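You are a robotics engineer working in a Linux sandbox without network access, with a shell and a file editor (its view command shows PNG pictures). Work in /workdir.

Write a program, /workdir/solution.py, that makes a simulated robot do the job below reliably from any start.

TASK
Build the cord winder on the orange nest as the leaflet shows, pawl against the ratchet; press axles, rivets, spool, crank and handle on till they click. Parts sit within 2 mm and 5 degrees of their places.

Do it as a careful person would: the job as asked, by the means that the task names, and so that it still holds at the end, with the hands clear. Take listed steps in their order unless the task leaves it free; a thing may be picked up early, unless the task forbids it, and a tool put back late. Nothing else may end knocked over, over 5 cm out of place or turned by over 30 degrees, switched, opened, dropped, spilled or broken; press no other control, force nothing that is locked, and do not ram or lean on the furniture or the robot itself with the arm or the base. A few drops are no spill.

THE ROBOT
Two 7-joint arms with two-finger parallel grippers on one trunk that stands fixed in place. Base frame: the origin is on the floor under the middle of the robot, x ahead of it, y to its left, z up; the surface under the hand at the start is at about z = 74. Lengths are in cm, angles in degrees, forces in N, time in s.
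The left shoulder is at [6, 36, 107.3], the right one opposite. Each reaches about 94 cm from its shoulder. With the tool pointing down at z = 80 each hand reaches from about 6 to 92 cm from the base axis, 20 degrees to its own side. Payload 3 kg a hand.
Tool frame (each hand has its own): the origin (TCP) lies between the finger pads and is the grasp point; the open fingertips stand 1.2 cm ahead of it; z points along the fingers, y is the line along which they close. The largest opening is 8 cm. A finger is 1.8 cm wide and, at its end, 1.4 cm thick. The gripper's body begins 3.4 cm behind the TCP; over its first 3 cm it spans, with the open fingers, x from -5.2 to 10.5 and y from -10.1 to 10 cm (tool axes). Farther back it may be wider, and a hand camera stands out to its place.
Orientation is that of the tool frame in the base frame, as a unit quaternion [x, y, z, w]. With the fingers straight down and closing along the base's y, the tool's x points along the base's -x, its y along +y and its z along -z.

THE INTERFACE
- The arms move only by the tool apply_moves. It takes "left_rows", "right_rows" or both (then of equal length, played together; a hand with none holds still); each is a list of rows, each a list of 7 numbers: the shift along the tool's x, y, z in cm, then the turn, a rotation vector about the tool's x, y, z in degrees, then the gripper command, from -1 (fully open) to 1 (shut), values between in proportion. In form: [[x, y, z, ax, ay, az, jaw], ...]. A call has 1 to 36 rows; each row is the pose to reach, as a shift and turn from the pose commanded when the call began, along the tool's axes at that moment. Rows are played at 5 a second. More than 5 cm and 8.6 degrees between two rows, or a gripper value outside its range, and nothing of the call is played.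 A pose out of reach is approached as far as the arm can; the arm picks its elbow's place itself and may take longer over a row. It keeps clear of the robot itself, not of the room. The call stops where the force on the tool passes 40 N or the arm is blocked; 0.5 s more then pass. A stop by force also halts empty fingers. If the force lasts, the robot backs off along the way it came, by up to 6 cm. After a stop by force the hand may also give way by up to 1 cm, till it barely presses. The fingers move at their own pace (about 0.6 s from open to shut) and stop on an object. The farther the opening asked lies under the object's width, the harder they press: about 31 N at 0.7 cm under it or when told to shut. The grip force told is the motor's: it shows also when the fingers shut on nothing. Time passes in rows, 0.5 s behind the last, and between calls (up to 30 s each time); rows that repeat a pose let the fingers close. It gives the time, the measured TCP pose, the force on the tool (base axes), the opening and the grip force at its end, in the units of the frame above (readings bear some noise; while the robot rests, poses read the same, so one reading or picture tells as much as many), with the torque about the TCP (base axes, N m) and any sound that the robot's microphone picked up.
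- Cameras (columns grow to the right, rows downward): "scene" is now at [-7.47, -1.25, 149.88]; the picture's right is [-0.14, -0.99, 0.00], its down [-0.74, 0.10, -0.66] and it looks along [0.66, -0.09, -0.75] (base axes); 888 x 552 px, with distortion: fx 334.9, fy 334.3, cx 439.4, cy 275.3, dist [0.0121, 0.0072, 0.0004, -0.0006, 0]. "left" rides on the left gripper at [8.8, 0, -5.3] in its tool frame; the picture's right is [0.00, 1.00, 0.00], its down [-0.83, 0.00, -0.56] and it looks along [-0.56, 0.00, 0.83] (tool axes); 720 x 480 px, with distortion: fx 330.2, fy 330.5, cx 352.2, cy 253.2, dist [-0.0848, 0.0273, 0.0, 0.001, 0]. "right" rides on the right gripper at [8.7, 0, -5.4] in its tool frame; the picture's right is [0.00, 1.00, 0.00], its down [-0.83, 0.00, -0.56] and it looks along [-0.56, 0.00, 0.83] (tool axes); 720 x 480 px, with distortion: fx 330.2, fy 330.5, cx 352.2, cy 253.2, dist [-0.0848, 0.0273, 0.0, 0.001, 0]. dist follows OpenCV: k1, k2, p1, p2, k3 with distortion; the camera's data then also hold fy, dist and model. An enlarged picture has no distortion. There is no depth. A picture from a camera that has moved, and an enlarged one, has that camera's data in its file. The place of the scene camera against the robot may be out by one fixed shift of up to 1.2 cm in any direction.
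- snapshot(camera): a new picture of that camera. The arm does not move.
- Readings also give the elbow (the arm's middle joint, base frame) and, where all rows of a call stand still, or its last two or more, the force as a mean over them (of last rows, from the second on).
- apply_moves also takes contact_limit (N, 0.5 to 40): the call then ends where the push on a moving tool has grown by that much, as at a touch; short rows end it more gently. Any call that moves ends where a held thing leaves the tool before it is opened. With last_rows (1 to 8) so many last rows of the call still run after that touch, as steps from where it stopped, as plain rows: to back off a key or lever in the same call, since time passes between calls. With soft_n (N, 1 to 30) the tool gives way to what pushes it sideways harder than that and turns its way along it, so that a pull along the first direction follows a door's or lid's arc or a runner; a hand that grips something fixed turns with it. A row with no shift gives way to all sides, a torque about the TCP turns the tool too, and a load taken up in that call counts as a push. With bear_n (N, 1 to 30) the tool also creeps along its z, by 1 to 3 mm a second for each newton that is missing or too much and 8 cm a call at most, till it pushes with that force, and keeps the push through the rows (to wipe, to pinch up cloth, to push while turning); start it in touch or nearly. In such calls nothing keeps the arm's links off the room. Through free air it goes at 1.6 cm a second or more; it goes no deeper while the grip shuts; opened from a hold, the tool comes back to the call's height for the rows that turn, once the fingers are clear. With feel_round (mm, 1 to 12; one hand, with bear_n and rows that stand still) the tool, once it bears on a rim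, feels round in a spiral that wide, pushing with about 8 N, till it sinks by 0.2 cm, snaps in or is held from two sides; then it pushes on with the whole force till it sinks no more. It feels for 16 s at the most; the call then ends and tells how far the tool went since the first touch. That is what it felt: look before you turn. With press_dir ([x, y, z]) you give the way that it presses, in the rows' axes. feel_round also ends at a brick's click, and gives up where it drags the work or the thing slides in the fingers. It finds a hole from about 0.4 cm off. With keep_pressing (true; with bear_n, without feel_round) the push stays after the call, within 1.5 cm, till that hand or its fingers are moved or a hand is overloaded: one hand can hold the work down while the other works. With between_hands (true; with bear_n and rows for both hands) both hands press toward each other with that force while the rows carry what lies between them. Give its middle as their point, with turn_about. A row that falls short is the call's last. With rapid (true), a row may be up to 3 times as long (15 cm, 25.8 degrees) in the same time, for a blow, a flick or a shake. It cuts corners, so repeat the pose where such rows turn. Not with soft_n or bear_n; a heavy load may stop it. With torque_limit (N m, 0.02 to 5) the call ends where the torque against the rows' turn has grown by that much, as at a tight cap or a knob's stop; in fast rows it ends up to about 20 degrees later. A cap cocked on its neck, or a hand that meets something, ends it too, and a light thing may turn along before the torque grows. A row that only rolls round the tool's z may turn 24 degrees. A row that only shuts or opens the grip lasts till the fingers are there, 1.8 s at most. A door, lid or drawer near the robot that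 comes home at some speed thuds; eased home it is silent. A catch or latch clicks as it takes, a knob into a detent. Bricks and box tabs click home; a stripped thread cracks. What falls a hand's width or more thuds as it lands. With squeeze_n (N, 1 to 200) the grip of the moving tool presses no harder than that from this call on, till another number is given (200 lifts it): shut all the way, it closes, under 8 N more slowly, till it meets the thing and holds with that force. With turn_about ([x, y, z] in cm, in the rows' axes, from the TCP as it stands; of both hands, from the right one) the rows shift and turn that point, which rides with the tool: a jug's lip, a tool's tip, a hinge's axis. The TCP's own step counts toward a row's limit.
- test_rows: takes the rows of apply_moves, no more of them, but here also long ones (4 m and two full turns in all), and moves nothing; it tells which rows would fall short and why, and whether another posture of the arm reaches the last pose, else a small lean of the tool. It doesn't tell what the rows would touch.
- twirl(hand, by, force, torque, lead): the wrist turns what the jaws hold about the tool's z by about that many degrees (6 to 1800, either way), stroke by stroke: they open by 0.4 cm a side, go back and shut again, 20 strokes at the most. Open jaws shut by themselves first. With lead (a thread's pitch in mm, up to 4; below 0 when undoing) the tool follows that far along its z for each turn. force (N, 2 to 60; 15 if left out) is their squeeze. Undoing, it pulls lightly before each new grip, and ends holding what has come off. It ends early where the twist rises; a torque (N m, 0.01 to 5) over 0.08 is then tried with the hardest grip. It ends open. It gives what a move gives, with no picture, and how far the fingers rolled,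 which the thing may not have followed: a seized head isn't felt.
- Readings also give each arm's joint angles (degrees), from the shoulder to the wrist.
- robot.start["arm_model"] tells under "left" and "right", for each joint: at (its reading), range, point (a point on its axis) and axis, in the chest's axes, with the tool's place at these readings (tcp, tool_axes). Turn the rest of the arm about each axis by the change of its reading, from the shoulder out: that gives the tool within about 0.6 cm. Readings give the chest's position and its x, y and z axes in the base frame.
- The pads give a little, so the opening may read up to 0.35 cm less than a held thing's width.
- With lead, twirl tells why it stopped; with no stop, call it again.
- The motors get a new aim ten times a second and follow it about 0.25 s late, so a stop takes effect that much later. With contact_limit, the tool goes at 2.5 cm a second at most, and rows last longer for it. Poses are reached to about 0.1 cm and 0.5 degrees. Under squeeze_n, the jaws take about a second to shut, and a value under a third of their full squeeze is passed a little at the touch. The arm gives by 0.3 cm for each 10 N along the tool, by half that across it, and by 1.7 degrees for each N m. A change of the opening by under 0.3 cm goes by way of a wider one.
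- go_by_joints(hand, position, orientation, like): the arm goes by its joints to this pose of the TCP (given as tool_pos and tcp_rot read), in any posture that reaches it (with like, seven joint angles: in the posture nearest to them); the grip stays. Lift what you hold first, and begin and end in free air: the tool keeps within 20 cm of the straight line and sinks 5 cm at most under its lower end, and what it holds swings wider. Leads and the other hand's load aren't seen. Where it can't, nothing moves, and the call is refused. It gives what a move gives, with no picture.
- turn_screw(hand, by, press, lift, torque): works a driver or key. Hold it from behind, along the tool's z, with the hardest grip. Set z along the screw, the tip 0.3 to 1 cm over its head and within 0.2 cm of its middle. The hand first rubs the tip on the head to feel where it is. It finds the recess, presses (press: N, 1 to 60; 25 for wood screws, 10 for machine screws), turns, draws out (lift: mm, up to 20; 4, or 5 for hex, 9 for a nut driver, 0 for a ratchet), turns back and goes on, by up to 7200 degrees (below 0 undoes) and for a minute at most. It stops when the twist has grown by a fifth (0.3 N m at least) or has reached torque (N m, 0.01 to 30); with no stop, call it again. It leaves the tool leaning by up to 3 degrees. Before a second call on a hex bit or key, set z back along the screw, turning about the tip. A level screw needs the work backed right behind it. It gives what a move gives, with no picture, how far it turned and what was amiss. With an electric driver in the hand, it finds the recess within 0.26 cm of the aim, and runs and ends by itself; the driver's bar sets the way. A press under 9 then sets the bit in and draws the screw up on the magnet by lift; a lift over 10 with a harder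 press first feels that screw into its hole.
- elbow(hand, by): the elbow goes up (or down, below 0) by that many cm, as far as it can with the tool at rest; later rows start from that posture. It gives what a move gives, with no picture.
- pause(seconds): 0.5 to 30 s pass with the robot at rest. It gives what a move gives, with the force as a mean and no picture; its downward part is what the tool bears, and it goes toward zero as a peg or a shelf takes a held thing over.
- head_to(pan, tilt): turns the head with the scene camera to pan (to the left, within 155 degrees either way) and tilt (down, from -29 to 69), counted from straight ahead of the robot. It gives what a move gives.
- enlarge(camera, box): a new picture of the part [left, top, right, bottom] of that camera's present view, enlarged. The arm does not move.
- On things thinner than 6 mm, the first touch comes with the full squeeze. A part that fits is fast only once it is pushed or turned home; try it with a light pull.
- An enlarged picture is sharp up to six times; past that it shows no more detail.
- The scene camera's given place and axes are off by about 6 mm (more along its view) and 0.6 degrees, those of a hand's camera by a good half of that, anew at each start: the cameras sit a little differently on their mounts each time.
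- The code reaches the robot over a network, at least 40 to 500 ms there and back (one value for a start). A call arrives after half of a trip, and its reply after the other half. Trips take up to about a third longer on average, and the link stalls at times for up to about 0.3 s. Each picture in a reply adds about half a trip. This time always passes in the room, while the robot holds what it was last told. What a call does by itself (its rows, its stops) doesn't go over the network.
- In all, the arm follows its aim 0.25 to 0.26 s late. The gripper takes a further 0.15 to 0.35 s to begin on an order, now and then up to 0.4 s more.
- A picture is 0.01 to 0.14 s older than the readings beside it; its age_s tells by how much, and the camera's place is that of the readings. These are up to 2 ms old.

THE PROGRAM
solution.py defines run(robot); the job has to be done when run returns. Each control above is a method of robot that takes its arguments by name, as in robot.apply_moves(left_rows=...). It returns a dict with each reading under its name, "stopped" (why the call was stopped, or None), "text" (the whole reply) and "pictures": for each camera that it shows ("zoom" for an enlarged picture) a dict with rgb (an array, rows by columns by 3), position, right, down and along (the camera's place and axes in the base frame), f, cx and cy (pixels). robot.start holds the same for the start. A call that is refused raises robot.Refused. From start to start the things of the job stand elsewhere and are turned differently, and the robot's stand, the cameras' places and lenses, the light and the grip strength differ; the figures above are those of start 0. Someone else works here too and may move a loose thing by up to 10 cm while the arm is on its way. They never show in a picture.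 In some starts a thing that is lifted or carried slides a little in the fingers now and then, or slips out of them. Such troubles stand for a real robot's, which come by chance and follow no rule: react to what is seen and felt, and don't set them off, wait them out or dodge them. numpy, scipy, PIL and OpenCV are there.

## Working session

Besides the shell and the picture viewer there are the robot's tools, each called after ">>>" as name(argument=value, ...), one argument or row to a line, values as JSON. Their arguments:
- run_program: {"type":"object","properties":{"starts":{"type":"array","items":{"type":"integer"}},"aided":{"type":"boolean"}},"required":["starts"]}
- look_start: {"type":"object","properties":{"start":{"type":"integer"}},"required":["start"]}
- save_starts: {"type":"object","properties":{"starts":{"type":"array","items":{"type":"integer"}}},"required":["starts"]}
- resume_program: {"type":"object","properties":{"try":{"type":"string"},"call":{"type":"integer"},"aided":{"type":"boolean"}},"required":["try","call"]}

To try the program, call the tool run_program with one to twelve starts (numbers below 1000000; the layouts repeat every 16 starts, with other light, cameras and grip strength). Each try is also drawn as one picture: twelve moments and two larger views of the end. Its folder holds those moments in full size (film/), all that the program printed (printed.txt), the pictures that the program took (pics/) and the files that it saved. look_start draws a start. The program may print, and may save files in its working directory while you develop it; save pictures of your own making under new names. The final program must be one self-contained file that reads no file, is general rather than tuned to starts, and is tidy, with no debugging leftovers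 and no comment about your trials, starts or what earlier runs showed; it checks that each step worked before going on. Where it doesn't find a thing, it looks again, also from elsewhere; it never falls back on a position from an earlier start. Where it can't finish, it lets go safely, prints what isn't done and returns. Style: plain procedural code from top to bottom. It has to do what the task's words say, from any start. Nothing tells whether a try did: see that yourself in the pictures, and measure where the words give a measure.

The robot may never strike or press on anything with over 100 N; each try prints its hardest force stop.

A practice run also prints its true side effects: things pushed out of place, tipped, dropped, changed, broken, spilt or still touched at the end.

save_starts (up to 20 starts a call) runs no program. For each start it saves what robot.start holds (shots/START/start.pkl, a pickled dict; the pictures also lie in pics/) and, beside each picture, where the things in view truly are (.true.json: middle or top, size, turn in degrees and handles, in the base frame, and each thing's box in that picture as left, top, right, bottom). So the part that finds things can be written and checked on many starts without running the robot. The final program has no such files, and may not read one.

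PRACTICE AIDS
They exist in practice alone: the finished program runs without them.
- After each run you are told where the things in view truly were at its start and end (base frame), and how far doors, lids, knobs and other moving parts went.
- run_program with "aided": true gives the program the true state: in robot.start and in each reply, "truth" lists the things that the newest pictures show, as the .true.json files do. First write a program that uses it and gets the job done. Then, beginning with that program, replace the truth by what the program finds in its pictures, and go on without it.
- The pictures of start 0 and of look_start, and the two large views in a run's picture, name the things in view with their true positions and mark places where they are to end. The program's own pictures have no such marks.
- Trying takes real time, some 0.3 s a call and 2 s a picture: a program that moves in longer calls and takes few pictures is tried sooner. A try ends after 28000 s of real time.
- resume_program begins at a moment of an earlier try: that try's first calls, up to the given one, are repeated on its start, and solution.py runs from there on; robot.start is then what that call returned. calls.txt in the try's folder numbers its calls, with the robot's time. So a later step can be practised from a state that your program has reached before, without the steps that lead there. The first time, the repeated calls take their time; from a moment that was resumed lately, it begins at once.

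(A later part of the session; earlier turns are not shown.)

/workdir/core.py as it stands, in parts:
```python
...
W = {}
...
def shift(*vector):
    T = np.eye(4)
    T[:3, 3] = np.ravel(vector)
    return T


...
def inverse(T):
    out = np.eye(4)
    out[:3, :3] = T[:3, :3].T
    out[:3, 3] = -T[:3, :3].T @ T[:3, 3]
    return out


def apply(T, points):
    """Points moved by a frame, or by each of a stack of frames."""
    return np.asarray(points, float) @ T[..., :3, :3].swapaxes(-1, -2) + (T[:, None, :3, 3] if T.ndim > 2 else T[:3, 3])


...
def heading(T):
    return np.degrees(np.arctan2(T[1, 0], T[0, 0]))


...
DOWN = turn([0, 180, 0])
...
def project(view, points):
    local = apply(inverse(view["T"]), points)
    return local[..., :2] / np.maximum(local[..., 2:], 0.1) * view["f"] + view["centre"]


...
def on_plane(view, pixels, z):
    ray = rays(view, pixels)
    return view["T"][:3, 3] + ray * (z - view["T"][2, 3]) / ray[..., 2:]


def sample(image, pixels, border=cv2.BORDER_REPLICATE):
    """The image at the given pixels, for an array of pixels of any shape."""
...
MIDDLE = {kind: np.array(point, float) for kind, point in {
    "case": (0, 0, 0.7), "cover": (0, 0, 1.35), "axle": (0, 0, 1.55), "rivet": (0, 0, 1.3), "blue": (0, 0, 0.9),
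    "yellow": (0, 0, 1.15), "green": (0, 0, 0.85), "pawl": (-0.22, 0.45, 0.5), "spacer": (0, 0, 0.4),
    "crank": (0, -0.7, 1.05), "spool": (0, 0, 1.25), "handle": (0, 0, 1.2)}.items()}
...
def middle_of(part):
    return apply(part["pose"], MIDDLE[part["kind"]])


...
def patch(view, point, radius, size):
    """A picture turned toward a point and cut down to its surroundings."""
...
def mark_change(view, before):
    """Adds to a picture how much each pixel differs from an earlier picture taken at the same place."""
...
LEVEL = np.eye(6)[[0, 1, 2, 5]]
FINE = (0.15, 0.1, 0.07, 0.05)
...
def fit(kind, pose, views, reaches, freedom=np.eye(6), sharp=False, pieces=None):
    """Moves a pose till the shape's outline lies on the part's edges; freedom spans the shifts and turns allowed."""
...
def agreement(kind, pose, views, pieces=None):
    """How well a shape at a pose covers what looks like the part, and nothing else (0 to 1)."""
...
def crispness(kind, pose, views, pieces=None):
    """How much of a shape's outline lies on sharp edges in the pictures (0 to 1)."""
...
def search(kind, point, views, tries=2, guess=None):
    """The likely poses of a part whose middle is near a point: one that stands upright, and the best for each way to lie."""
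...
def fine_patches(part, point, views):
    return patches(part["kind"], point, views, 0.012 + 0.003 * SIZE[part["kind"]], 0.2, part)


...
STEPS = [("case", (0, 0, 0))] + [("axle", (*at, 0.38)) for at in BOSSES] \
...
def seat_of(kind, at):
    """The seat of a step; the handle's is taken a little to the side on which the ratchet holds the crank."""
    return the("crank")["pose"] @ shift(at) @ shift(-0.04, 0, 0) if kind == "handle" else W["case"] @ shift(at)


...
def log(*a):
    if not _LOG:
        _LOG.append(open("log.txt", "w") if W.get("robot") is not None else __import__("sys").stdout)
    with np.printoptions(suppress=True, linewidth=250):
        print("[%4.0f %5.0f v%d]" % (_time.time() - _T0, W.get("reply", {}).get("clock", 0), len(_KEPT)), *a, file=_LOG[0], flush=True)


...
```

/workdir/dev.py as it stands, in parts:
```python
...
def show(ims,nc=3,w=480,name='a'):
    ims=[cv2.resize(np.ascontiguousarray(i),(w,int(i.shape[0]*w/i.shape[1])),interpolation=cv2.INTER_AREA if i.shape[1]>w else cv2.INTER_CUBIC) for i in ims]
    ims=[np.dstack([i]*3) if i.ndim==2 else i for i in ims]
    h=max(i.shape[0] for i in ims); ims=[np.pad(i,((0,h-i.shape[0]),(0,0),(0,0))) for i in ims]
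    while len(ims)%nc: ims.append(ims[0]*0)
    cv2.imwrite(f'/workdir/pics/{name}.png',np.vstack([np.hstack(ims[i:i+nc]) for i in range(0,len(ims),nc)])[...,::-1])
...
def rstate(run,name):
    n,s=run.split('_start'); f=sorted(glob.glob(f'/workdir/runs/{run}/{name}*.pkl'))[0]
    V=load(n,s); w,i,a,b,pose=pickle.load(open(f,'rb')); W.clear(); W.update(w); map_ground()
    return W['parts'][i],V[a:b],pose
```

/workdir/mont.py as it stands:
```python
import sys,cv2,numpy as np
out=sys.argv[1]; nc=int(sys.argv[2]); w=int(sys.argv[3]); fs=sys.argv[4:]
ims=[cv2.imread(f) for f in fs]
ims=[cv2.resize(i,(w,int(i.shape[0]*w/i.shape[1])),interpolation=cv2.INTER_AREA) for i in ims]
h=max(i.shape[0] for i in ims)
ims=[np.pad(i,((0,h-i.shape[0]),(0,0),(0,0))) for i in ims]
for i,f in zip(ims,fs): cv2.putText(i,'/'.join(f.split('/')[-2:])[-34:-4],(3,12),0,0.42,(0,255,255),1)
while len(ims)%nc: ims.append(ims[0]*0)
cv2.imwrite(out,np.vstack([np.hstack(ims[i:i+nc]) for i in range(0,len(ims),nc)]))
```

```bash
cd /workdir && python3 mont.py pics/a.png 1 1500 runs/030_start90/o148_hand_pawl.jpg runs/030_start90/o151_near_pawl.jpg runs/030_start90/o163_near_pawl.jpg; cat dev.py; grep -h "IN HAND pawl" runs/02[6-9]*/log.txt runs/030*/log.txt | cut -c18-160
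```

```text
import pickle,glob,os,json,time
import core
from core import *
np.set_printoptions(suppress=True,linewidth=170,precision=3)
def rundir(n,s=None):
    return sorted(glob.glob(f'/workdir/runs/{int(n):03d}_start'+('*' if s is None else str(s))))[0]
def load(n,s=None,name='W'):
    d=rundir(n,s)
    V,cam=pickle.load(open(d+'/views.pkl','rb'))
    W.clear()
    if os.path.exists(f'{d}/{name}.pkl'): W.update(pickle.load(open(f'{d}/{name}.pkl','rb')))
    W['camera']=cam
    fs=sorted(glob.glob(d+'/pics/*zoom.png'),key=lambda f:int(os.path.basename(f).split('_')[0]))[-len(V):]
    for v,f in zip(V,fs):
        v['file']=f; correct(v)
        if 'hands' not in v and 'opening' in v:
            if 'tool' not in v: v['tool']=v['given']@inverse(LENS); v['tool'][:3,3]=v['tcp']
            v['hands']=[(v['tool'],v['opening'])]
    for c in cam.values(): c.setdefault('white',np.ones(3))
    W.setdefault('parts',[])
    return Lazy(V)
class Lazy(list):
    def __getitem__(s,i):
        r=list.__getitem__(s,i)
        for v in (r if isinstance(r,list) else [r]):
            if 'rgb' not in v: v['rgb']=cv2.imread(v['file'])[...,::-1].copy()
        return r
def truth(s):
    th={}
    for c in ['scene','left','right']:
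        for t in json.load(open(f'/workdir/shots/{s%16}/pics/000_{c}.true.json'))['things']: th[(t['name'],tuple(t['centre']))]=t
    return list(th.values())
def show(ims,nc=3,w=480,name='a'):
    ims=[cv2.resize(np.ascontiguousarray(i),(w,int(i.shape[0]*w/i.shape[1])),interpolation=cv2.INTER_AREA if i.shape[1]>w else cv2.INTER_CUBIC) for i in ims]
    ims=[np.dstack([i]*3) if i.ndim==2 else i for i in ims]
    h=max(i.shape[0] for i in ims); ims=[np.pad(i,((0,h-i.shape[0]),(0,0),(0,0))) for i in ims]
    while len(ims)%nc: ims.append(ims[0]*0)
    cv2.imwrite(f'/workdir/pics/{name}.png',np.vstack([np.hstack(ims[i:i+nc]) for i in range(0,len(ims),nc)])[...,::-1])
def survey_data(s):
    s%=16
    V=load(11 if s in (0,1,2,3,5,6,7) else 12,s)
    return V[W['n0']:]
def gridview(v,fr,half,cell=0.008,gain=1.0,gamma=0.7,step=0.5):
    rgb,seen,pts=top_view(v,fr,half,cell)
    im=(255*np.clip(rgb/255.*gain,0,1)**gamma).astype(np.uint8)[::-1].copy()
    H,Wd=im.shape[:2]; ov=im.copy()
    for x in np.arange(-20,20,step):
        c=int(round((x+half[0])/cell)); r=H-1-int(round((x+half[1])/cell))
        cv2.line(ov,(c,0),(c,H),(0,255,255),1); cv2.line(ov,(0,r),(Wd,r),(0,255,255),1)
    im=cv2.addWeighted(im,0.65,ov,0.35,0)
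    for x in np.arange(-20,20,step):
        c=int(round((x+half[0])/cell)); r=H-1-int(round((x+half[1])/cell))
        if abs(x/step/2-round(x/step/2))<0.01:
            cv2.putText(im,'%g'%x,(c+2,H-5),0,0.5,(255,255,0),1); cv2.putText(im,'%g'%x,(2,r-2),0,0.5,(255,255,0),1)
    return im
def facing(v,p):
    d=unit(np.r_[(p-v['T'][:3,3])[:2],0]); fr=shift(p); fr[:3,:3]=np.c_[np.cross(d,UP),UP,-d]; return fr
def overlay(v,kind,pose,pieces=None,size=240):
    k=size/v['rgb'].shape[1]
    im=cv2.resize(np.ascontiguousarray((255*(v['rgb']/255.)**0.75).astype(np.uint8)),None,fx=k,fy=k,interpolation=cv2.INTER_CUBIC)
    lk=cv2.resize(np.dstack([np.uint8(127+127*v['like'])]*3),None,fx=k,fy=k,interpolation=cv2.INTER_NEAREST)
    if pose is not None:
        _,px,_,_=outline(v,pieces or SHAPE[kind],pose,400)
        for p in (px+0.5)*k-0.5:
            for a in (im,lk): cv2.circle(a,(int(p[0]*16),int(p[1]*16)),8,(255,0,255),-1,shift=4)
    return im,lk
def survey_state(s):
    V=survey_data(s); W.update(pickle.load(open(f'pics/W{s}.pkl','rb')))
    return V
def state(n,name):
    """Loads a recorded measurement: returns part, views, pose."""
    d=rundir(n); f=sorted(glob.glob(f'{d}/{name}*.pkl'))[0]
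    V=load(n); w,i,a,b,pose=pickle.load(open(f,'rb')); W.clear(); W.update(w); map_ground()
    return W['parts'][i],V[a:b],pose
def ckpt(run,name):
    W.clear(); W.update(pickle.load(open(f'/workdir/runs/{run}/{name}.pkl','rb'))); map_ground()
def rstate(run,name):
    n,s=run.split('_start'); f=sorted(glob.glob(f'/workdir/runs/{run}/{name}*.pkl'))[0]
    V=load(n,s); w,i,a,b,pose=pickle.load(open(f,'rb')); W.clear(); W.update(w); map_ground()
    return W['parts'][i],V[a:b],pose
 IN HAND pawl score 0.92 moved(tool) [ 0.037  0.024 -0.01 ] [0.  0.  0.8] TRUTH d [-0.01  0.01 -0.07] tilt 0.2/0 yaw -90.9/-90.0
 IN HAND pawl score 0.94 moved(tool) [ 0.049 -0.019 -0.018] [ 0.6  0.  -2.2] TRUTH d [-0.02 -0.   -0.04] tilt 15.2/14 yaw -56.7/-56.0
 IN HAND pawl score 0.93 moved(tool) [-0.016  0.062 -0.05 ] [ 0.3 -0.  -1.2] TRUTH d [ 0.07 -0.06  0.03] tilt 15.3/15 yaw -58.1/-58.0
 IN HAND pawl score 0.89 moved(tool) [ 0.038 -0.037 -0.023] [-0.6 -0.   2.3] TRUTH d [0.01 0.04 0.05] tilt 14.7/14 yaw 88.1/89.0
 IN HAND pawl score 0.93 moved(tool) [0.028 0.054 0.005] [-1.4  0.   0. ] TRUTH d [-0.06 -0.05 -0.03] tilt 90.1/90 yaw -0.4/1.0
 IN HAND pawl score 0.92 moved(tool) [ 0.014  0.01  -0.08 ] [-5.8  0.   0. ] TRUTH d [-0.02 -0.03 -0.02] tilt 90.2/90 yaw -0.1/1.0
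 IN HAND pawl score 0.92 moved(tool) [-0.013  0.047 -0.102] [-5.2 -0.  -0. ] TRUTH d [-0.06 -0.04 -0.02] tilt 90.1/89 yaw -0.3/3.0
 IN HAND pawl score 0.93 moved(tool) [-0.056  0.071 -0.186] [-8.5  3.2 -0.9] TRUTH d [-0.08 -0.07  0.04] tilt 93.3/90 yaw -7.2/1.0
 IN HAND pawl score 0.92 moved(tool) [-0.073  0.067 -0.118] [-6. -0.  0.] TRUTH d [-0.05  0.02  0.03] tilt 90.2/90 yaw -0.9/0.0
 IN HAND pawl score 0.92 moved(tool) [-0.008  0.05  -0.215] [-17.3  -0.   -0.1] TRUTH d [-0.05  0.    0.06] tilt 89.9/91 yaw 0.1/-2.0
 IN HAND pawl score 0.91 moved(tool) [-0.041  0.047 -0.052] [-6.  0.  0.] TRUTH d [-0.07 -0.01 -0.01] tilt 90.0/90 yaw -0.3/1.0
 IN HAND pawl score 0.92 moved(tool) [ 0.032  0.07  -0.088] [-5.9 -0.  -0. ] TRUTH d [-0.04 -0.04  0.03] tilt 89.8/90 yaw 0.3/2.0
 IN HAND pawl score 0.94 moved(tool) [ 0.073  0.037 -0.218] [-10.8   6.9  -2.4] TRUTH d [-0.06 -0.05  0.04] tilt 96.8/90 yaw -15.9/1.0
 IN HAND pawl score 0.93 moved(tool) [-0.029  0.05  -0.09 ] [-5.2  2.9 -1. ] TRUTH d [-0.02  0.03  0.01] tilt 93.0/90 yaw -4.9/2.0
 IN HAND pawl score 0.92 moved(tool) [ 0.042  0.046 -0.176] [-8.  0. -0.] TRUTH d [0.03 0.01 0.  ] tilt 90.0/90 yaw -0.0/1.0
 IN HAND pawl score 0.92 moved(tool) [-0.007  0.065 -0.126] [-7.1 -0.   0. ] TRUTH d [-0.06 -0.05  0.05] tilt 90.1/90 yaw -0.2/1.0
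 IN HAND pawl score 0.93 moved(tool) [ 0.006  0.046 -0.254] [-11.1   5.   -0.3] TRUTH d [-0.06 -0.09 -0.04] tilt 95.0/90 yaw -13.2/1.0
 IN HAND pawl score 0.93 moved(tool) [ 0.038  0.015 -0.243] [-11.5   3.9  -0.1] TRUTH d [-0.04 -0.09 -0.04] tilt 93.9/90 yaw -10.7/3.0
 IN HAND pawl score 0.92 moved(tool) [-0.019  0.043  0.027] [-1.7 -0.  -0. ] TRUTH d [-0.03 -0.01 -0.03] tilt 90.0/90 yaw -0.3/0.0
 IN HAND pawl score 0.92 moved(tool) [-0.067  0.051 -0.076] [-5.8 -0.  -0. ] TRUTH d [-0.03 -0.05 -0.02] tilt 89.9/90 yaw -0.0/1.0
 IN HAND pawl score 0.91 moved(tool) [ 0.133  0.069 -0.225] [-17.8   0.   -0. ] TRUTH d [-0.07 -0.09  0.03] tilt 89.8/90 yaw 1.0/-3.0
 IN HAND pawl score 0.92 moved(tool) [-0.032  0.036 -0.188] [-11.9   0.   -0. ] TRUTH d [-0.01 -0.02 -0.03] tilt 89.9/90 yaw 0.5/2.0
 IN HAND pawl score 0.91 moved(tool) [-0.033  0.029 -0.145] [-8.2 -0.  -0. ] TRUTH d [-0.05 -0.02  0.03] tilt 90.0/90 yaw -0.3/1.0
 IN HAND pawl score 0.93 moved(tool) [0.03  0.016 0.03 ] [-0.  -0.   0.2] TRUTH d [-0.01  0.02 -0.03] tilt 0.1/0 yaw -89.8/-89.0
 IN HAND pawl score 0.92 moved(tool) [-0.003  0.105  0.017] [ 0.   0.  -0.3] TRUTH d [ 0.05 -0.   -0.07] tilt 0.3/0 yaw -89.8/-90.0
 IN HAND pawl score 0.93 moved(tool) [ 0.062  0.019 -0.025] [0. 0. 1.] TRUTH d [0.01 0.02 0.07] tilt 0.3/0 yaw -90.8/-90.0
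 IN HAND pawl score 0.95 moved(tool) [-0.186  0.074 -0.252] [0. 0. 0.] TRUTH d [ 0.05 -0.08  0.07] tilt 0.3/1 yaw 165.1/166.0
 IN HAND pawl score 0.94 moved(tool) [-0.056 -0.031 -0.091] [0.  0.  0.1] TRUTH d [0.08 0.04 0.08] tilt 15.0/15 yaw -59.4/-59.0
 IN HAND pawl score 0.92 moved(tool) [-0.011  0.036  0.018] [-0.  -0.  -1.1] TRUTH d [ 0.07 -0.03 -0.02] tilt 0.3/0 yaw -103.7/-104.0
 IN HAND pawl score 0.94 moved(tool) [0.032 0.019 0.043] [ 0.3 -0.  -1. ] TRUTH d [ 0.07  0.02 -0.03] tilt 15.0/15 yaw -58.1/-58.0
 IN HAND pawl score 0.89 moved(tool) [-0.085 -0.013 -0.299] [-14.8  -0.    3.9] TRUTH d [-0.02  0.03  0.04] tilt 75.0/75 yaw -161.8/-162.0
 IN HAND pawl score 0.94 moved(tool) [-0.086 -0.037  0.027] [0.7 0.  2.6] TRUTH d [ 0.    0.   -0.07] tilt 15.2/14 yaw -61.8/-61.0
 IN HAND pawl score 0.93 moved(tool) [-0.058 -0.024  0.034] [4.5 0.  7.9] TRUTH d [-0.07  0.02 -0.01] tilt 150.4/152 yaw -147.8/-147.0
 IN HAND pawl score 0.93 moved(tool) [0.013 0.001 0.069] [-0.4  2.2  1. ] TRUTH d [-0.03  0.02  0.02] tilt 13.1/13 yaw 149.4/150.0
 IN HAND pawl score 0.94 moved(tool) [-0.046  0.003  0.019] [0.6 0.  2.4] TRUTH d [-0.03 -0.05 -0.04] tilt 14.9/15 yaw -47.1/-47.0
 IN HAND pawl score 0.92 moved(tool) [-0.001 -0.108 -0.055] [-0.   0.   0.7] TRUTH d [ 0.07  0.   -0.02] tilt 0.2/0 yaw -90.6/-90.0
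 IN HAND pawl score 0.93 moved(tool) [-0.074 -0.139 -0.116] [-0.7 -0.   2.5] TRUTH d [-0.03  0.05  0.07] tilt 15.0/15 yaw 148.2/145.0
 IN HAND pawl score 0.92 moved(tool) [-0.027 -0.024 -0.047] [1.2 0.  4.7] TRUTH d [ 0.05 -0.04 -0.05] tilt 14.8/9 yaw -63.9/-62.0
 IN HAND pawl score 0.93 moved(tool) [ 0.01  -0.026  0.078] [-1.2  5.9  3.6] TRUTH d [0.02 0.02 0.01] tilt 5.8/3 yaw -78.3/-77.0
 IN HAND pawl score 0.91 moved(tool) [-0.027 -0.011 -0.007] [ 0.  -0.   1.8] TRUTH d [-0.01  0.    0.03] tilt 0.4/1 yaw 133.0/134.0
 IN HAND pawl score 0.92 moved(tool) [0.082 0.039 0.025] [-0.  -0.   0.4] TRUTH d [ 0.01  0.01 -0.03] tilt 0.2/1 yaw -90.6/-90.0
 IN HAND pawl score 0.94 moved(tool) [-0.083 -0.03   0.   ] [-0.3 -0.  -1.3] TRUTH d [0.07 0.04 0.03] tilt 14.8/15 yaw -57.7/-57.0
 IN HAND pawl score 0.92 moved(tool) [0.065 0.06  0.002] [-0.  -0.   0.4] TRUTH d [ 0.04  0.07 -0.06] tilt 0.4/0 yaw -90.3/-90.0
 IN HAND pawl score 0.93 moved(tool) [ 0.037  0.002 -0.026] [-0.1  0.   0.4] TRUTH d [0.   0.   0.02] tilt 15.1/14 yaw -59.6/-59.0
 IN HAND pawl score 0.88 moved(tool) [0.028 0.058 0.256] [ 0.2 -0.  -0.6] TRUTH d [0.08 0.05 0.04] tilt 15.0/17 yaw -43.2/-43.0
 IN HAND pawl score 0.93 moved(tool) [-0.023  0.043  0.001] [-0.  -0.   0.2] TRUTH d [ 0.03 -0.03 -0.03] tilt 14.8/15 yaw -59.2/-59.0
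 IN HAND pawl score 0.93 moved(tool) [ 0.019  0.052 -0.016] [ 0. -0. -1.] TRUTH d [ 0.1  -0.   -0.06] tilt 0.2/0 yaw -104.4/-105.0
 IN HAND pawl score 0.91 moved(tool) [-0.061 -0.031 -0.026] [ 0.3 -0.   0.9] TRUTH d [0.06 0.07 0.02] tilt 15.1/14 yaw -59.9/-59.0
 IN HAND pawl score 0.91 moved(tool) [ 0.024  0.057 -0.023] [-1.9 -7.6  2. ] TRUTH d [ 0.02 -0.01 -0.06] tilt 7.7/2 yaw -92.3/-92.0
 IN HAND pawl score 0.94 moved(tool) [-0.107 -0.034 -0.035] [ 1.  -0.   3.7] TRUTH d [-0.    0.02  0.03] tilt 15.0/13 yaw -63.4/-62.0
 IN HAND pawl score 0.89 moved(tool) [ 0.074  0.071 -0.069] [ 0.  -0.  -2.8] TRUTH d [-0.01  0.08  0.01] tilt 0.1/2 yaw -102.2/-104.0
 IN HAND pawl score 0.93 moved(tool) [-0.023  0.035 -0.108] [ 0.  -0.  -0.2] TRUTH d [-0.    0.01  0.01] tilt 0.2/0 yaw 165.3/166.0
 IN HAND pawl score 0.95 moved(tool) [-0.066 -0.04  -0.011] [0.1 0.  0.4] TRUTH d [-0.02  0.01  0.01] tilt 15.2/15 yaw -59.9/-60.0
 IN HAND pawl score 0.92 moved(tool) [ 0.061  0.051 -0.08 ] [0.  0.  0.8] TRUTH d [ 0.03  0.02 -0.05] tilt 0.3/1 yaw -90.7/-91.0
 IN HAND pawl score 0.93 moved(tool) [ 0.077 -0.004 -0.016] [0.3 0.  1.2] TRUTH d [ 0.04 -0.   -0.06] tilt 14.7/14 yaw -60.5/-59.0
 IN HAND pawl score 0.93 moved(tool) [ 0.084  0.073 -0.022] [-0.  -0.  -0.6] TRUTH d [0.02 0.07 0.07] tilt 0.4/0 yaw -104.5/-105.0
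 IN HAND pawl score 0.87 moved(tool) [-0.04  -0.026 -0.048] [-0.2  8.1  2. ] TRUTH d [-0.    0.05 -0.01] tilt 8.0/3 yaw -92.2/-90.0
```

View /workdir/pics/a.png

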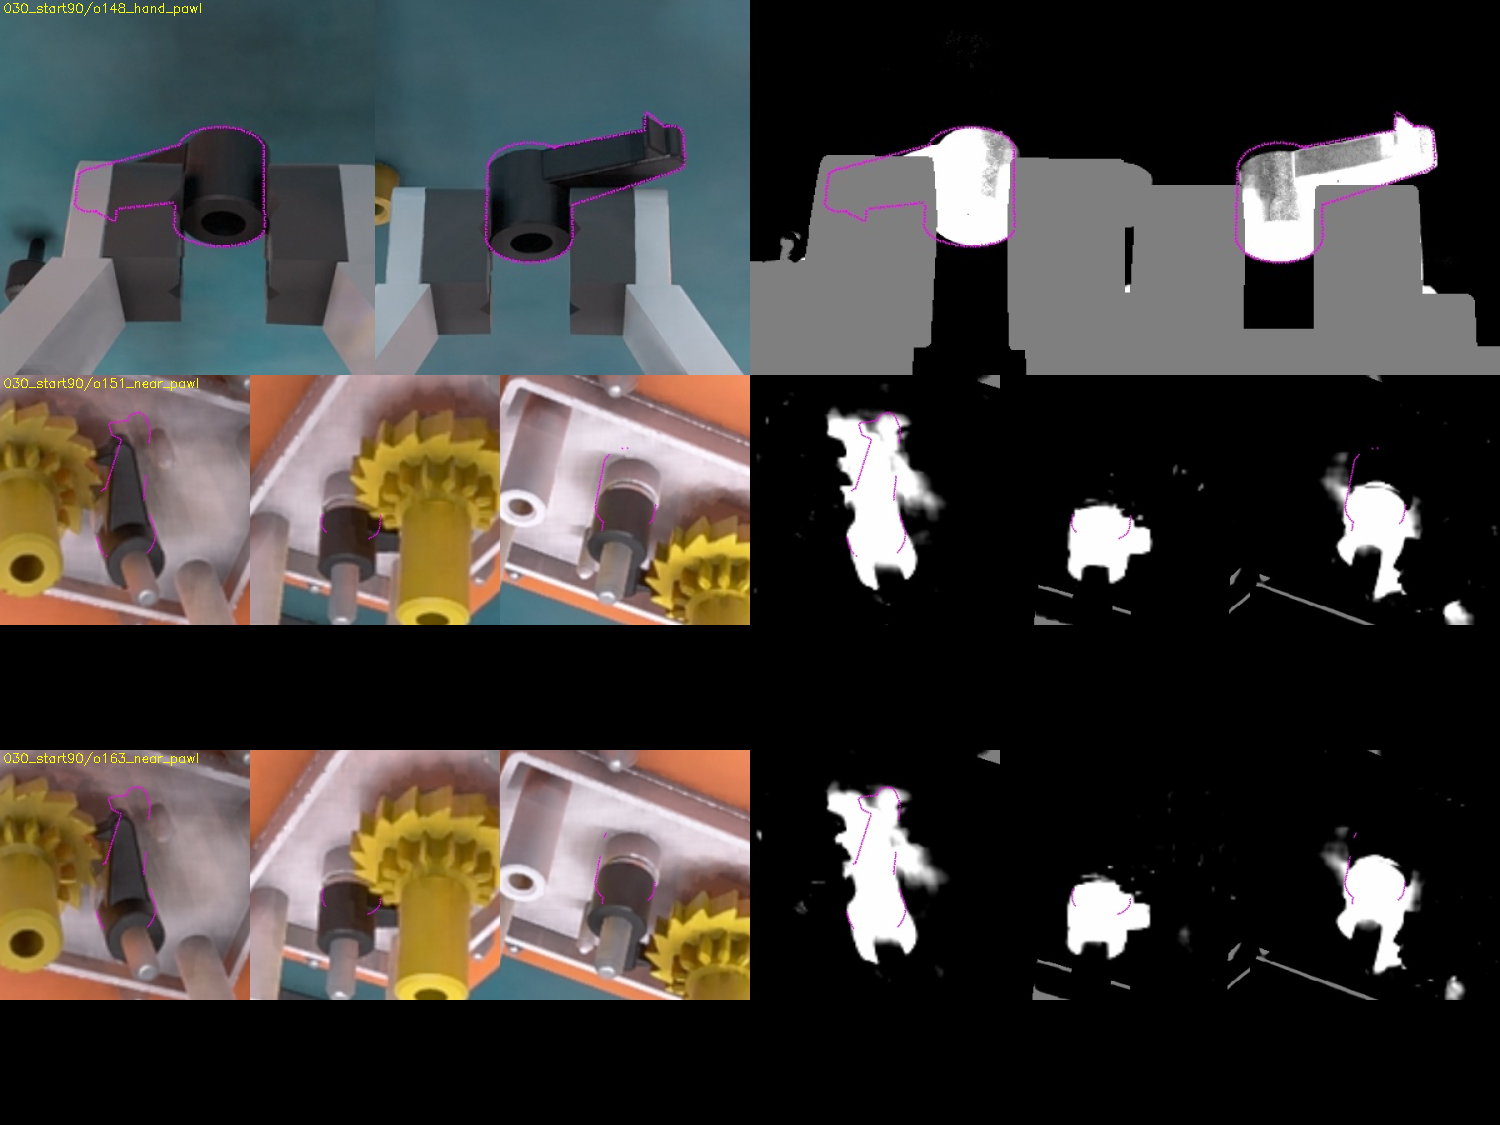

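```bash
cd /workdir && python3 - <<'E'
import re,glob
for f in sorted(glob.glob('runs/02[7-9]*/log.txt')+glob.glob('runs/030*/log.txt')):
    L=open(f).read().splitlines()
    for i,l in enumerate(L):
        m=re.search(r'IN HAND (\w+) score (\S+) moved\(tool\) \[(.*?)\] \[(.*?)\](?: TRUTH d \[(.*?)\] tilt (\S+)/(\S+))?',l)
        if not m or not m[6]: continue
        r=[float(x) for x in m[4].split()]
        if abs(r[1])>1.5 or abs(float(m[6])-float(m[7]))>2.5:
            if m[1]=='pawl' and float(m[7])>60: continue
            nxt=next((x[18:60] for x in L[i+1:] if re.search('LOWER|SET DOWN|HANDOVER|TROUBLE',x)),'')
            print(f[5:-8],m[1],m[2],m[3],'|',m[4],'|',m[6],m[7],nxt)
E
```

```text
027_start32 rivet 0.91 -0.005  0.     0.001 | 0. 0. 0. | 0.1 4 LOWER rivet 1.03 False
027_start33 rivet 0.88 0.038 0.    0.005 | 0. 0. 0. | 0.2 3 LOWER rivet 0.03 True
027_start41 green 0.74  0.013 -0.    -0.133 |  0.7 -0.  13.3 | 0.9 4 LOWER green -0.09 False
027_start41 rivet 0.88 -0.004 -0.    -0.011 | 0. 0. 0. | 0.3 3 LOWER rivet 0.93 False
027_start41 rivet 0.92  0.039  0.    -0.128 | 0. 0. 0. | 0.2 3 LOWER rivet 0.75 False
027_start45 case 0.93  0.003 -0.011 -0.283 |  1.2  2.2 -0.3 | 2.1 2 ET DOWN case 0.15 [56.9  7.5 75.6]
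027_start45 case 0.93  0.029 -0.009 -0.324 |  1.2  1.8 -0.3 | 2.1 2 ET DOWN case 0.15 [56.9  7.6 75.6]
027_start45 case 0.93  0.01   0.003 -0.317 |  1.2  1.8 -0.2 | 2.4 3 ET DOWN case 0.15 [56.9  7.5 75.6]
027_start45 case 0.93  0.055  0.018 -0.29  |  0.7  2.  -0.1 | 2.2 2 ET DOWN case 0.15 [56.9  7.6 75.7]
027_start45 case 0.93  0.056 -0.02  -0.306 |  0.9  2.  -0.2 | 1.9 2 ET DOWN case 0.15 [56.9  7.6 75.6]
027_start45 case 0.93  0.013  0.015 -0.309 |  1.6  1.8 -0.3 | 2.4 2 ET DOWN case 0.15 [56.9  7.6 75.6]
027_start45 case 0.93 -0.011  0.019 -0.296 |  0.9  2.1 -0.1 | 2.1 2 ET DOWN case 0.15 [56.9  7.5 75.7]
027_start45 case 0.93  0.028  0.003 -0.295 | 0.5 2.  0.1 | 2.0 2 ET DOWN case 0.15 [56.9  7.5 75.6]
027_start45 case 0.93 -0.024 -0.019 -0.302 |  1.2  1.9 -0.1 | 2.2 2 SET DOWN case 0.15 [56.9  7.5 75.6]
027_start45 case 0.93 -0.017  0.015 -0.287 |  0.9  2.  -0.  | 2.3 2 SET DOWN case 0.15 [56.9  7.5 75.7]
027_start45 case 0.93  0.028 -0.008 -0.322 |  1.   1.8 -0.4 | 2.3 2 SET DOWN case 0.15 [56.9  7.5 75.7]
027_start45 case 0.93  0.028  0.012 -0.29  |  1.   1.9 -0.1 | 2.1 2 SET DOWN case 0.15 [56.9  7.5 75.7]
027_start45 case 0.9  0.028  0.014 -0.274 |  0.7  1.9 -0.1 | 2.0 2 SET DOWN case 0.15 [56.9  7.5 75.7]
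027_start45 case 0.93  0.053 -0.012 -0.313 |  0.6  2.1 -0.  | 1.7 2 SET DOWN case 0.15 [56.9  7.5 75.6]
027_start45 case 0.93  0.032  0.014 -0.288 | 0.6 2.1 0.  | 1.9 2 SET DOWN case 0.15 [56.9  7.5 75.7]
027_start45 case 0.93  0.069 -0.009 -0.296 |  0.8  2.  -0.2 | 2.0 2 SET DOWN case 0.15 [56.9  7.6 75.7]
027_start45 case 0.93  0.048 -0.025 -0.302 |  1.   1.9 -0.  | 2.0 2 SET DOWN case 0.15 [56.9  7.6 75.7]
027_start45 case 0.93 -0.005 -0.005 -0.32  |  1.2  1.9 -0.2 | 2.3 2 SET DOWN case 0.15 [56.9  7.5 75.7]
027_start45 case 0.93  0.026  0.012 -0.315 | 0.7 2.1 0.  | 2.1 2 SET DOWN case 0.15 [56.9  7.5 75.6]
027_start47 spacer 0.82  0.075  0.    -0.005 | 0. 0. 0. | 110.9 69 SET DOWN spacer 1.81 [43.8  0.6 75.5]
027_start47 rivet 0.82  0.052  0.    -0.023 | 0. 0. 0. | 0.1 4 LOWER rivet -0.04 True
027_start47 rivet 0.91 -0.028  0.    -0.008 | 0. 0. 0. | 0.2 4 LOWER rivet 0.01 True
027_start47 rivet 0.94 0.015 0.    0.005 | 0. 0. 0. | 0.1 3 LOWER rivet -0.0 True
028_start38 pawl 0.93 0.013 0.001 0.069 | -0.4  2.2  1.  | 13.1 13 SET DOWN pawl 0.23 [49.7 -4.3 76. ]
028_start42 rivet 0.89  0.021  0.    -0.023 | 0. 0. 0. | 0.4 3 LOWER rivet 0.76 False
028_start43 pawl 0.92 -0.027 -0.024 -0.047 | 1.2 0.  4.7 | 14.8 9 LOWER pawl 1.4 False
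028_start43 pawl 0.93  0.01  -0.026  0.078 | -1.2  5.9  3.6 | 5.8 3 LOWER pawl -0.08 False
028_start43 green 0.78 0.068 0.    0.045 | 0.  1.8 1.1 | 1.8 1 LOWER green 2.8 False
028_start44 spacer 0.87  0.041  0.    -0.042 | 0. 0. 0. | 0.2 180 LOWER spacer -0.03 False
028_start44 rivet 0.92  0.045  0.    -0.032 | 0. 0. 0. | 0.0 3 LOWER rivet -0.04 True
028_start49 rivet 0.89 -0.002 -0.    -0.021 | 0. 0. 0. | 0.1 4 LOWER rivet 0.06 True
028_start49 rivet 0.91  0.03  -0.     0.029 | 0. 0. 0. | 0.1 3 LOWER rivet 0.02 True
028_start61 green 0.75 -0.002  0.    -0.133 |  0.  -0.  -0.4 | 0.1 3 LOWER green -0.04 False
028_start61 rivet 0.91  0.027  0.    -0.004 | 0. 0. 0. | 0.3 3 LOWER rivet -0.03 True
029_start65 green 0.74  0.015 -0.    -0.202 | -0.  -0.  -0.8 | 0.3 4 LOWER green -0.01 False
029_start65 rivet 0.89  0.036  0.    -0.012 | 0. 0. 0. | 0.2 3 LOWER rivet 0.03 True
029_start66 rivet 0.82 -0.054  0.     0.045 | 0. 0. 0. | 0.5 7 LOWER rivet -0.01 True
029_start66 rivet 0.92 -0.007  0.    -0.002 | 0. 0. 0. | 0.0 3 LOWER rivet 0.0 True
029_start67 rivet 0.94  0.005 -0.     0.004 | 0. 0. 0. | 0.2 3 LOWER rivet 0.04 True
029_start71 case 0.96 0.175 0.096 1.831 |  0.5  3.2 -0.9 | 3.1 3 ET DOWN case 0.04 [35.8 -9.2 78.1]
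029_start71 axle 0.83 0.009 0.    0.012 | 0. 0. 0. | 104.9 108 HANDOVER axle 1.76 0.6
029_start71 axle 0.81  0.123 -0.    -0.05  | 0. 0. 0. | 0.1 3 LOWER axle 0.06 True
029_start71 cover 0.91  0.038 -0.013  0.133 | -0.1  2.4  0.1 | 17.4 17 LOWER cover -0.03 False
029_start73 axle 0.67 -0.285  0.    -0.139 | 0. 0. 0. | 90.3 99 HANDOVER axle 0.99 0.6
029_start73 axle 0.78 -0.003 -0.     0.017 | 0. 0. 0. | 0.6 9 LOWER axle 0.0 True
029_start77 spacer 0.85 -0.072 -0.    -0.06  | 0. 0. 0. | 0.3 180 LOWER spacer -0.07 False
029_start77 rivet 0.81  0.002 -0.    -0.032 | 0. 0. 0. | 0.1 5 LOWER rivet 0.96 False
029_start77 rivet 0.78 -0.014 -0.    -0.028 | 0. 0. 0. | 0.2 6 LOWER rivet -0.01 True
030_start103 pawl 0.91  0.024  0.057 -0.023 | -1.9 -7.6  2.  | 7.7 2 SET DOWN pawl 0.07 [44.1 -5.3 75.9]
030_start105 green 0.77  0.057  0.    -0.19  | -0.  -0.   1.6 | 0.1 4 LOWER green -0.05 False
030_start105 rivet 0.78 -0.122  0.    -0.013 | 0. 0. 0. | 0.4 10 LOWER rivet 0.03 True
030_start105 rivet 0.9  0.066 -0.    -0.044 | 0. 0. 0. | 0.2 3 LOWER rivet 0.03 True
030_start84 axle 0.82  0.201  0.    -0.009 | 0. 0. 0. | 0.2 3 OWER axle -0.24 True
030_start84 rivet 0.91 -0.052  0.     0.03  | 0. 0. 0. | 0.2 3 LOWER rivet 0.0 True
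030_start84 rivet 0.91  0.027  0.    -0.036 | 0. 0. 0. | 0.2 3 LOWER rivet 0.05 True
030_start87 rivet 0.9  0.134 -0.     0.353 | 0. 0. 0. | 0.1 4 LOWER rivet 0.02 True
030_start89 rivet 0.94 -0.005 -0.    -0.007 | 0. 0. 0. | 0.0 3 LOWER rivet 0.02 True
030_start90 pawl 0.87 -0.04  -0.026 -0.048 | -0.2  8.1  2.  | 8.0 3 LOWER pawl 1.45 False
```

```bash
cd /workdir && cat > e.py <<'E'
from dev import *
part,views,pose=rstate('030_start90','o151_near')
for v,b in zip(views,W['before']): mark_change(v,b)
seat=seat_of('pawl',STEPS[7][1])
fine=fine_patches(part,apply(seat,MIDDLE['pawl']),views)
for h in (-1,-.5,0,.3,.6,1,1.5):
    p=fit('pawl',seat@shift(0,0,h),fine,(0.3,0.2)+FINE,LEVEL,True)
    print(h,(inverse(seat)@p)[:3,3],round(heading(inverse(seat)@p),1),agreement('pawl',p,fine),crispness('pawl',p,fine))
E
timeout 100 python3 e.py; grep -n -A25 "LOWER pawl 1.4" runs/028_start43/log.txt | grep -v "play\|travel" | cut -c1-200; grep -h "SITS" runs/02[89]*/log.txt runs/030*/log.txt | awk '{for(i=1;i<=NF;i++){if($i=="SITS")k=$(i+1); if($i=="agree")a=$(i+1); if($i=="crisp")c=$(i+1)}; print k,(a+c)/2}' | sort -k1,1 -k2,2n | awk '{if($1!=p){printf "\n%s:",$1;n=0}; if(n<10)printf " %.2f",$2; n++; p=$1}'
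```

```text
-1 [ 0.092  0.05  -0.832] 3.1 0.6132924830819517 0.6059733902378484
-0.5 [ 0.083  0.088 -0.067] -0.3 0.7519906822680057 0.9128858060499079
0 [ 0.08   0.091 -0.057] -0.2 0.7504934522239834 0.9329480939536801
0.3 [ 0.08   0.091 -0.057] -0.2 0.7504934555408462 0.9330769158801624
0.6 [0.08  0.082 0.019] -0.5 0.7406555222604664 0.8822446553141156
1 [0.068 0.124 0.85 ] 0.3 0.42895791395515753 0.4850208993460165
1.5 [0.081 0.1   1.245] 0.9 0.2875217143128126 0.5177844830189965
922:[ 960  1359 v155] LOWER pawl 1.4 False
925-[ 964  1363 v155] MOUNTED pawl 1.4 False
932-[ 975  1384 v158] merits pawl [(0, 0.7), (4, 0.62), (89, 0.68), (86, 0.56), (172, 0.68), (6, 0.68)]
933-[ 975  1384 v158] merits pawl [(0, 0.56), (4, 0.49), (89, 0.63), (84, 0.49), (171, 0.61), (4, 0.72)]
934-[ 975  1384 v158] LOCATE pawl 0.71 [ 68.35 -13.1   76.88] 4 TRUTH d [ 0.06 -0.03  0.06] tilt 3.9/5 yaw -88.3/-88.0
935-[ 975  1384 v158] PUSH DOWN pawl
939-[ 985  1405 v161] merits pawl [(0, 0.67), (2, 0.55), (87, 0.67), (86, 0.65), (172, 0.7), (8, 0.74)]
940-[ 985  1405 v161] merits pawl [(0, 0.54), (4, 0.48), (88, 0.63), (86, 0.56), (172, 0.62), (7, 0.71)]
941-[ 985  1405 v161] LOCATE pawl 0.69 [ 68.39 -13.08  76.78] 7 TRUTH d [ 0.05 -0.03  0.01] tilt 6.8/5 yaw -87.2/-88.0
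942-[ 986  1405 v161] PICK pawl right cost 2.76 w 1.3 lean 7 tip [-0.    0.    0.75]

axle: 0.55 0.56 0.56 0.57 0.58 0.59 0.59 0.60 0.60 0.60
blue: 0.86 0.86 0.87 0.88 0.88 0.88 0.89 0.89 0.89 0.89
case: 0.88 0.89 0.90 0.90 0.90 0.90 0.90 0.90 0.90 0.90
cover: 0.76 0.76 0.77 0.77 0.78 0.78 0.78 0.78 0.79 0.79
crank: 0.91 0.92 0.93 0.93 0.93 0.93 0.93 0.93 0.94 0.94
green: 0.80 0.81 0.81 0.82 0.83 0.84 0.84 0.84 0.84 0.85
handle: 0.84 0.88 0.88 0.88 0.89 0.89 0.89 0.89 0.89 0.89
pawl: 0.37 0.40 0.40 0.40 0.41 0.41 0.42 0.42 0.43 0.43
rivet: 0.91 0.91 0.91 0.91 0.91 0.92 0.92 0.92 0.92 0.93
spacer: 0.70 0.71 0.71 0.71 0.71 0.72 0.73 0.74 0.74 0.74
spool: 0.84 0.84 0.85 0.85 0.85 0.85 0.86 0.86 0.86 0.86
yellow: 0.85 0.85 0.88 0.88 0.88 0.88 0.88 0.88 0.89 0.89
```

```bash
cd /workdir && cat > e.py <<'E'
from dev import *
ims=[]
for run,name in (('030_start90','o151_near'),('028_start43','o158_near')):
    part,views,pose=rstate(run,name)
    for view,before in zip(views,W['before']):
        height, width = view["rgb"].shape[:2]
        pixels = np.stack(np.meshgrid(np.arange(width), np.arange(height)), -1)
        earlier = sample(before["rgb"], project(before, on_plane(view, pixels, W["nest"][2, 3] + 2)))
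        now, then = (np.log(cv2.GaussianBlur(np.float32(rgb), (0, 0), 0.8) + 20) for rgb in (view["rgb"], earlier))
        then += np.median((now - then)[::4, ::4], (0, 1))
        near = np.ones((5, 5), np.uint8)
        gaps = now - np.clip(now, cv2.erode(then, near), cv2.dilate(then, near))
        view['change']=np.float32(abs(gaps).max(-1))
        p=patch(view,middle_of(part),3,200)
        ims+= [p['rgb'], cv2.applyColorMap(np.uint8(np.clip(p['change']*200,0,255)),cv2.COLORMAP_JET)[...,::-1]]
show(ims,6,260)
E
timeout 100 python3 e.py; grep -l "" runs/0{26,27,28,29,30}*/log.txt | while read f; do grep -H "LOCATE" $f | awk -v f=$f '{print}' | python3 -c "
import sys,re
for l in sys.stdin:
    m=re.search(r'(\S+)/log.txt.*v(\d+)\] LOCATE (\w+) (\S+) \[(.*?)\] (\d+)(.*)',l)
    x,y,z=map(float,m[5].split())
    if z>75.3 and int(m[2])>90 and 54<x<74 and -18<y<11 and m[3] not in('case',): print(m[1][5:],m[2],m[3],m[4],x,y,z,m[6],m[7][:60])
"; done | awk '!/030_start90/' | head -70
```

```text
027_start32 162 rivet 0.76 57.06 -14.42 75.89 180  TRUTH d [-0.04 -0.02  0.04] tilt 180.0/180 yaw -90.0/73.0
027_start32 212 crank 0.38 59.08 1.15 79.49 18  
027_start32 217 crank 0.76 59.05 1.02 79.21 5  
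027_start33 310 rivet 0.93 66.67 7.17 75.9 180  TRUTH d [-0.03 -0.03  0.05] tilt 180.0/180 yaw -90.0/75.0
027_start41 271 rivet 0.81 62.07 -15.47 78.66 0  TRUTH d [-0.03  0.03  0.01] tilt 0.4/0 yaw -90.0/17.0
028_start38 101 blue 0.7 63.86 -4.1 76.36 0  TRUTH d [-0.05  0.    0.01] tilt 0.2/0 yaw -91.2/53.0
028_start42 176 rivet 0.91 56.23 -2.6 75.86 180  TRUTH d [0.03 0.   0.01] tilt 180.0/180 yaw -90.0/-2.0
028_start42 219 crank 0.78 64.12 5.94 79.1 2  
028_start43 158 pawl 0.71 68.35 -13.1 76.88 4  TRUTH d [ 0.06 -0.03  0.06] tilt 3.9/5 yaw -88.3/-88.0
028_start43 161 pawl 0.69 68.39 -13.08 76.78 7  TRUTH d [ 0.05 -0.03  0.01] tilt 6.8/5 yaw -87.2/-88.0
028_start43 182 green 0.66 69.17 -7.22 76.77 5  TRUTH d [0.07 0.02 0.13] tilt 5.1/4 yaw 102.9/-91.0
028_start43 185 green 0.65 69.17 -7.22 76.78 5  TRUTH d [0.06 0.02 0.14] tilt 4.9/4 yaw 117.1/-91.0
028_start43 258 cover 0.58 69.56 -8.54 75.88 6  TRUTH d [ 0.31 -0.04 -0.38] tilt 6.4/0 yaw -90.6/-91.0
028_start49 187 rivet 0.9 66.68 7.16 75.94 180  TRUTH d [-0.02  0.06  0.09] tilt 180.0/180 yaw -90.0/74.0
029_start65 105 blue 0.71 58.97 6.04 76.39 1  TRUTH d [-0.05  0.03  0.04] tilt 0.6/1 yaw -90.7/-43.0
029_start65 168 rivet 0.88 66.65 7.19 75.9 180  TRUTH d [-0.05 -0.01  0.05] tilt 180.0/180 yaw -89.9/75.0
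029_start67 181 cover 0.69 58.93 -3.36 76.26 5  TRUTH d [0.05 0.03 0.  ] tilt 4.8/0 yaw -90.3/-90.0
030_start105 171 rivet 0.85 61.04 2.21 75.88 180  TRUTH d [0.04 0.01 0.03] tilt 180.0/180 yaw -90.0/-166.0
030_start89 161 rivet 0.85 61.01 2.17 75.92 180  TRUTH d [ 0.01 -0.03  0.07] tilt 180.0/180 yaw -90.1/-166.0
```

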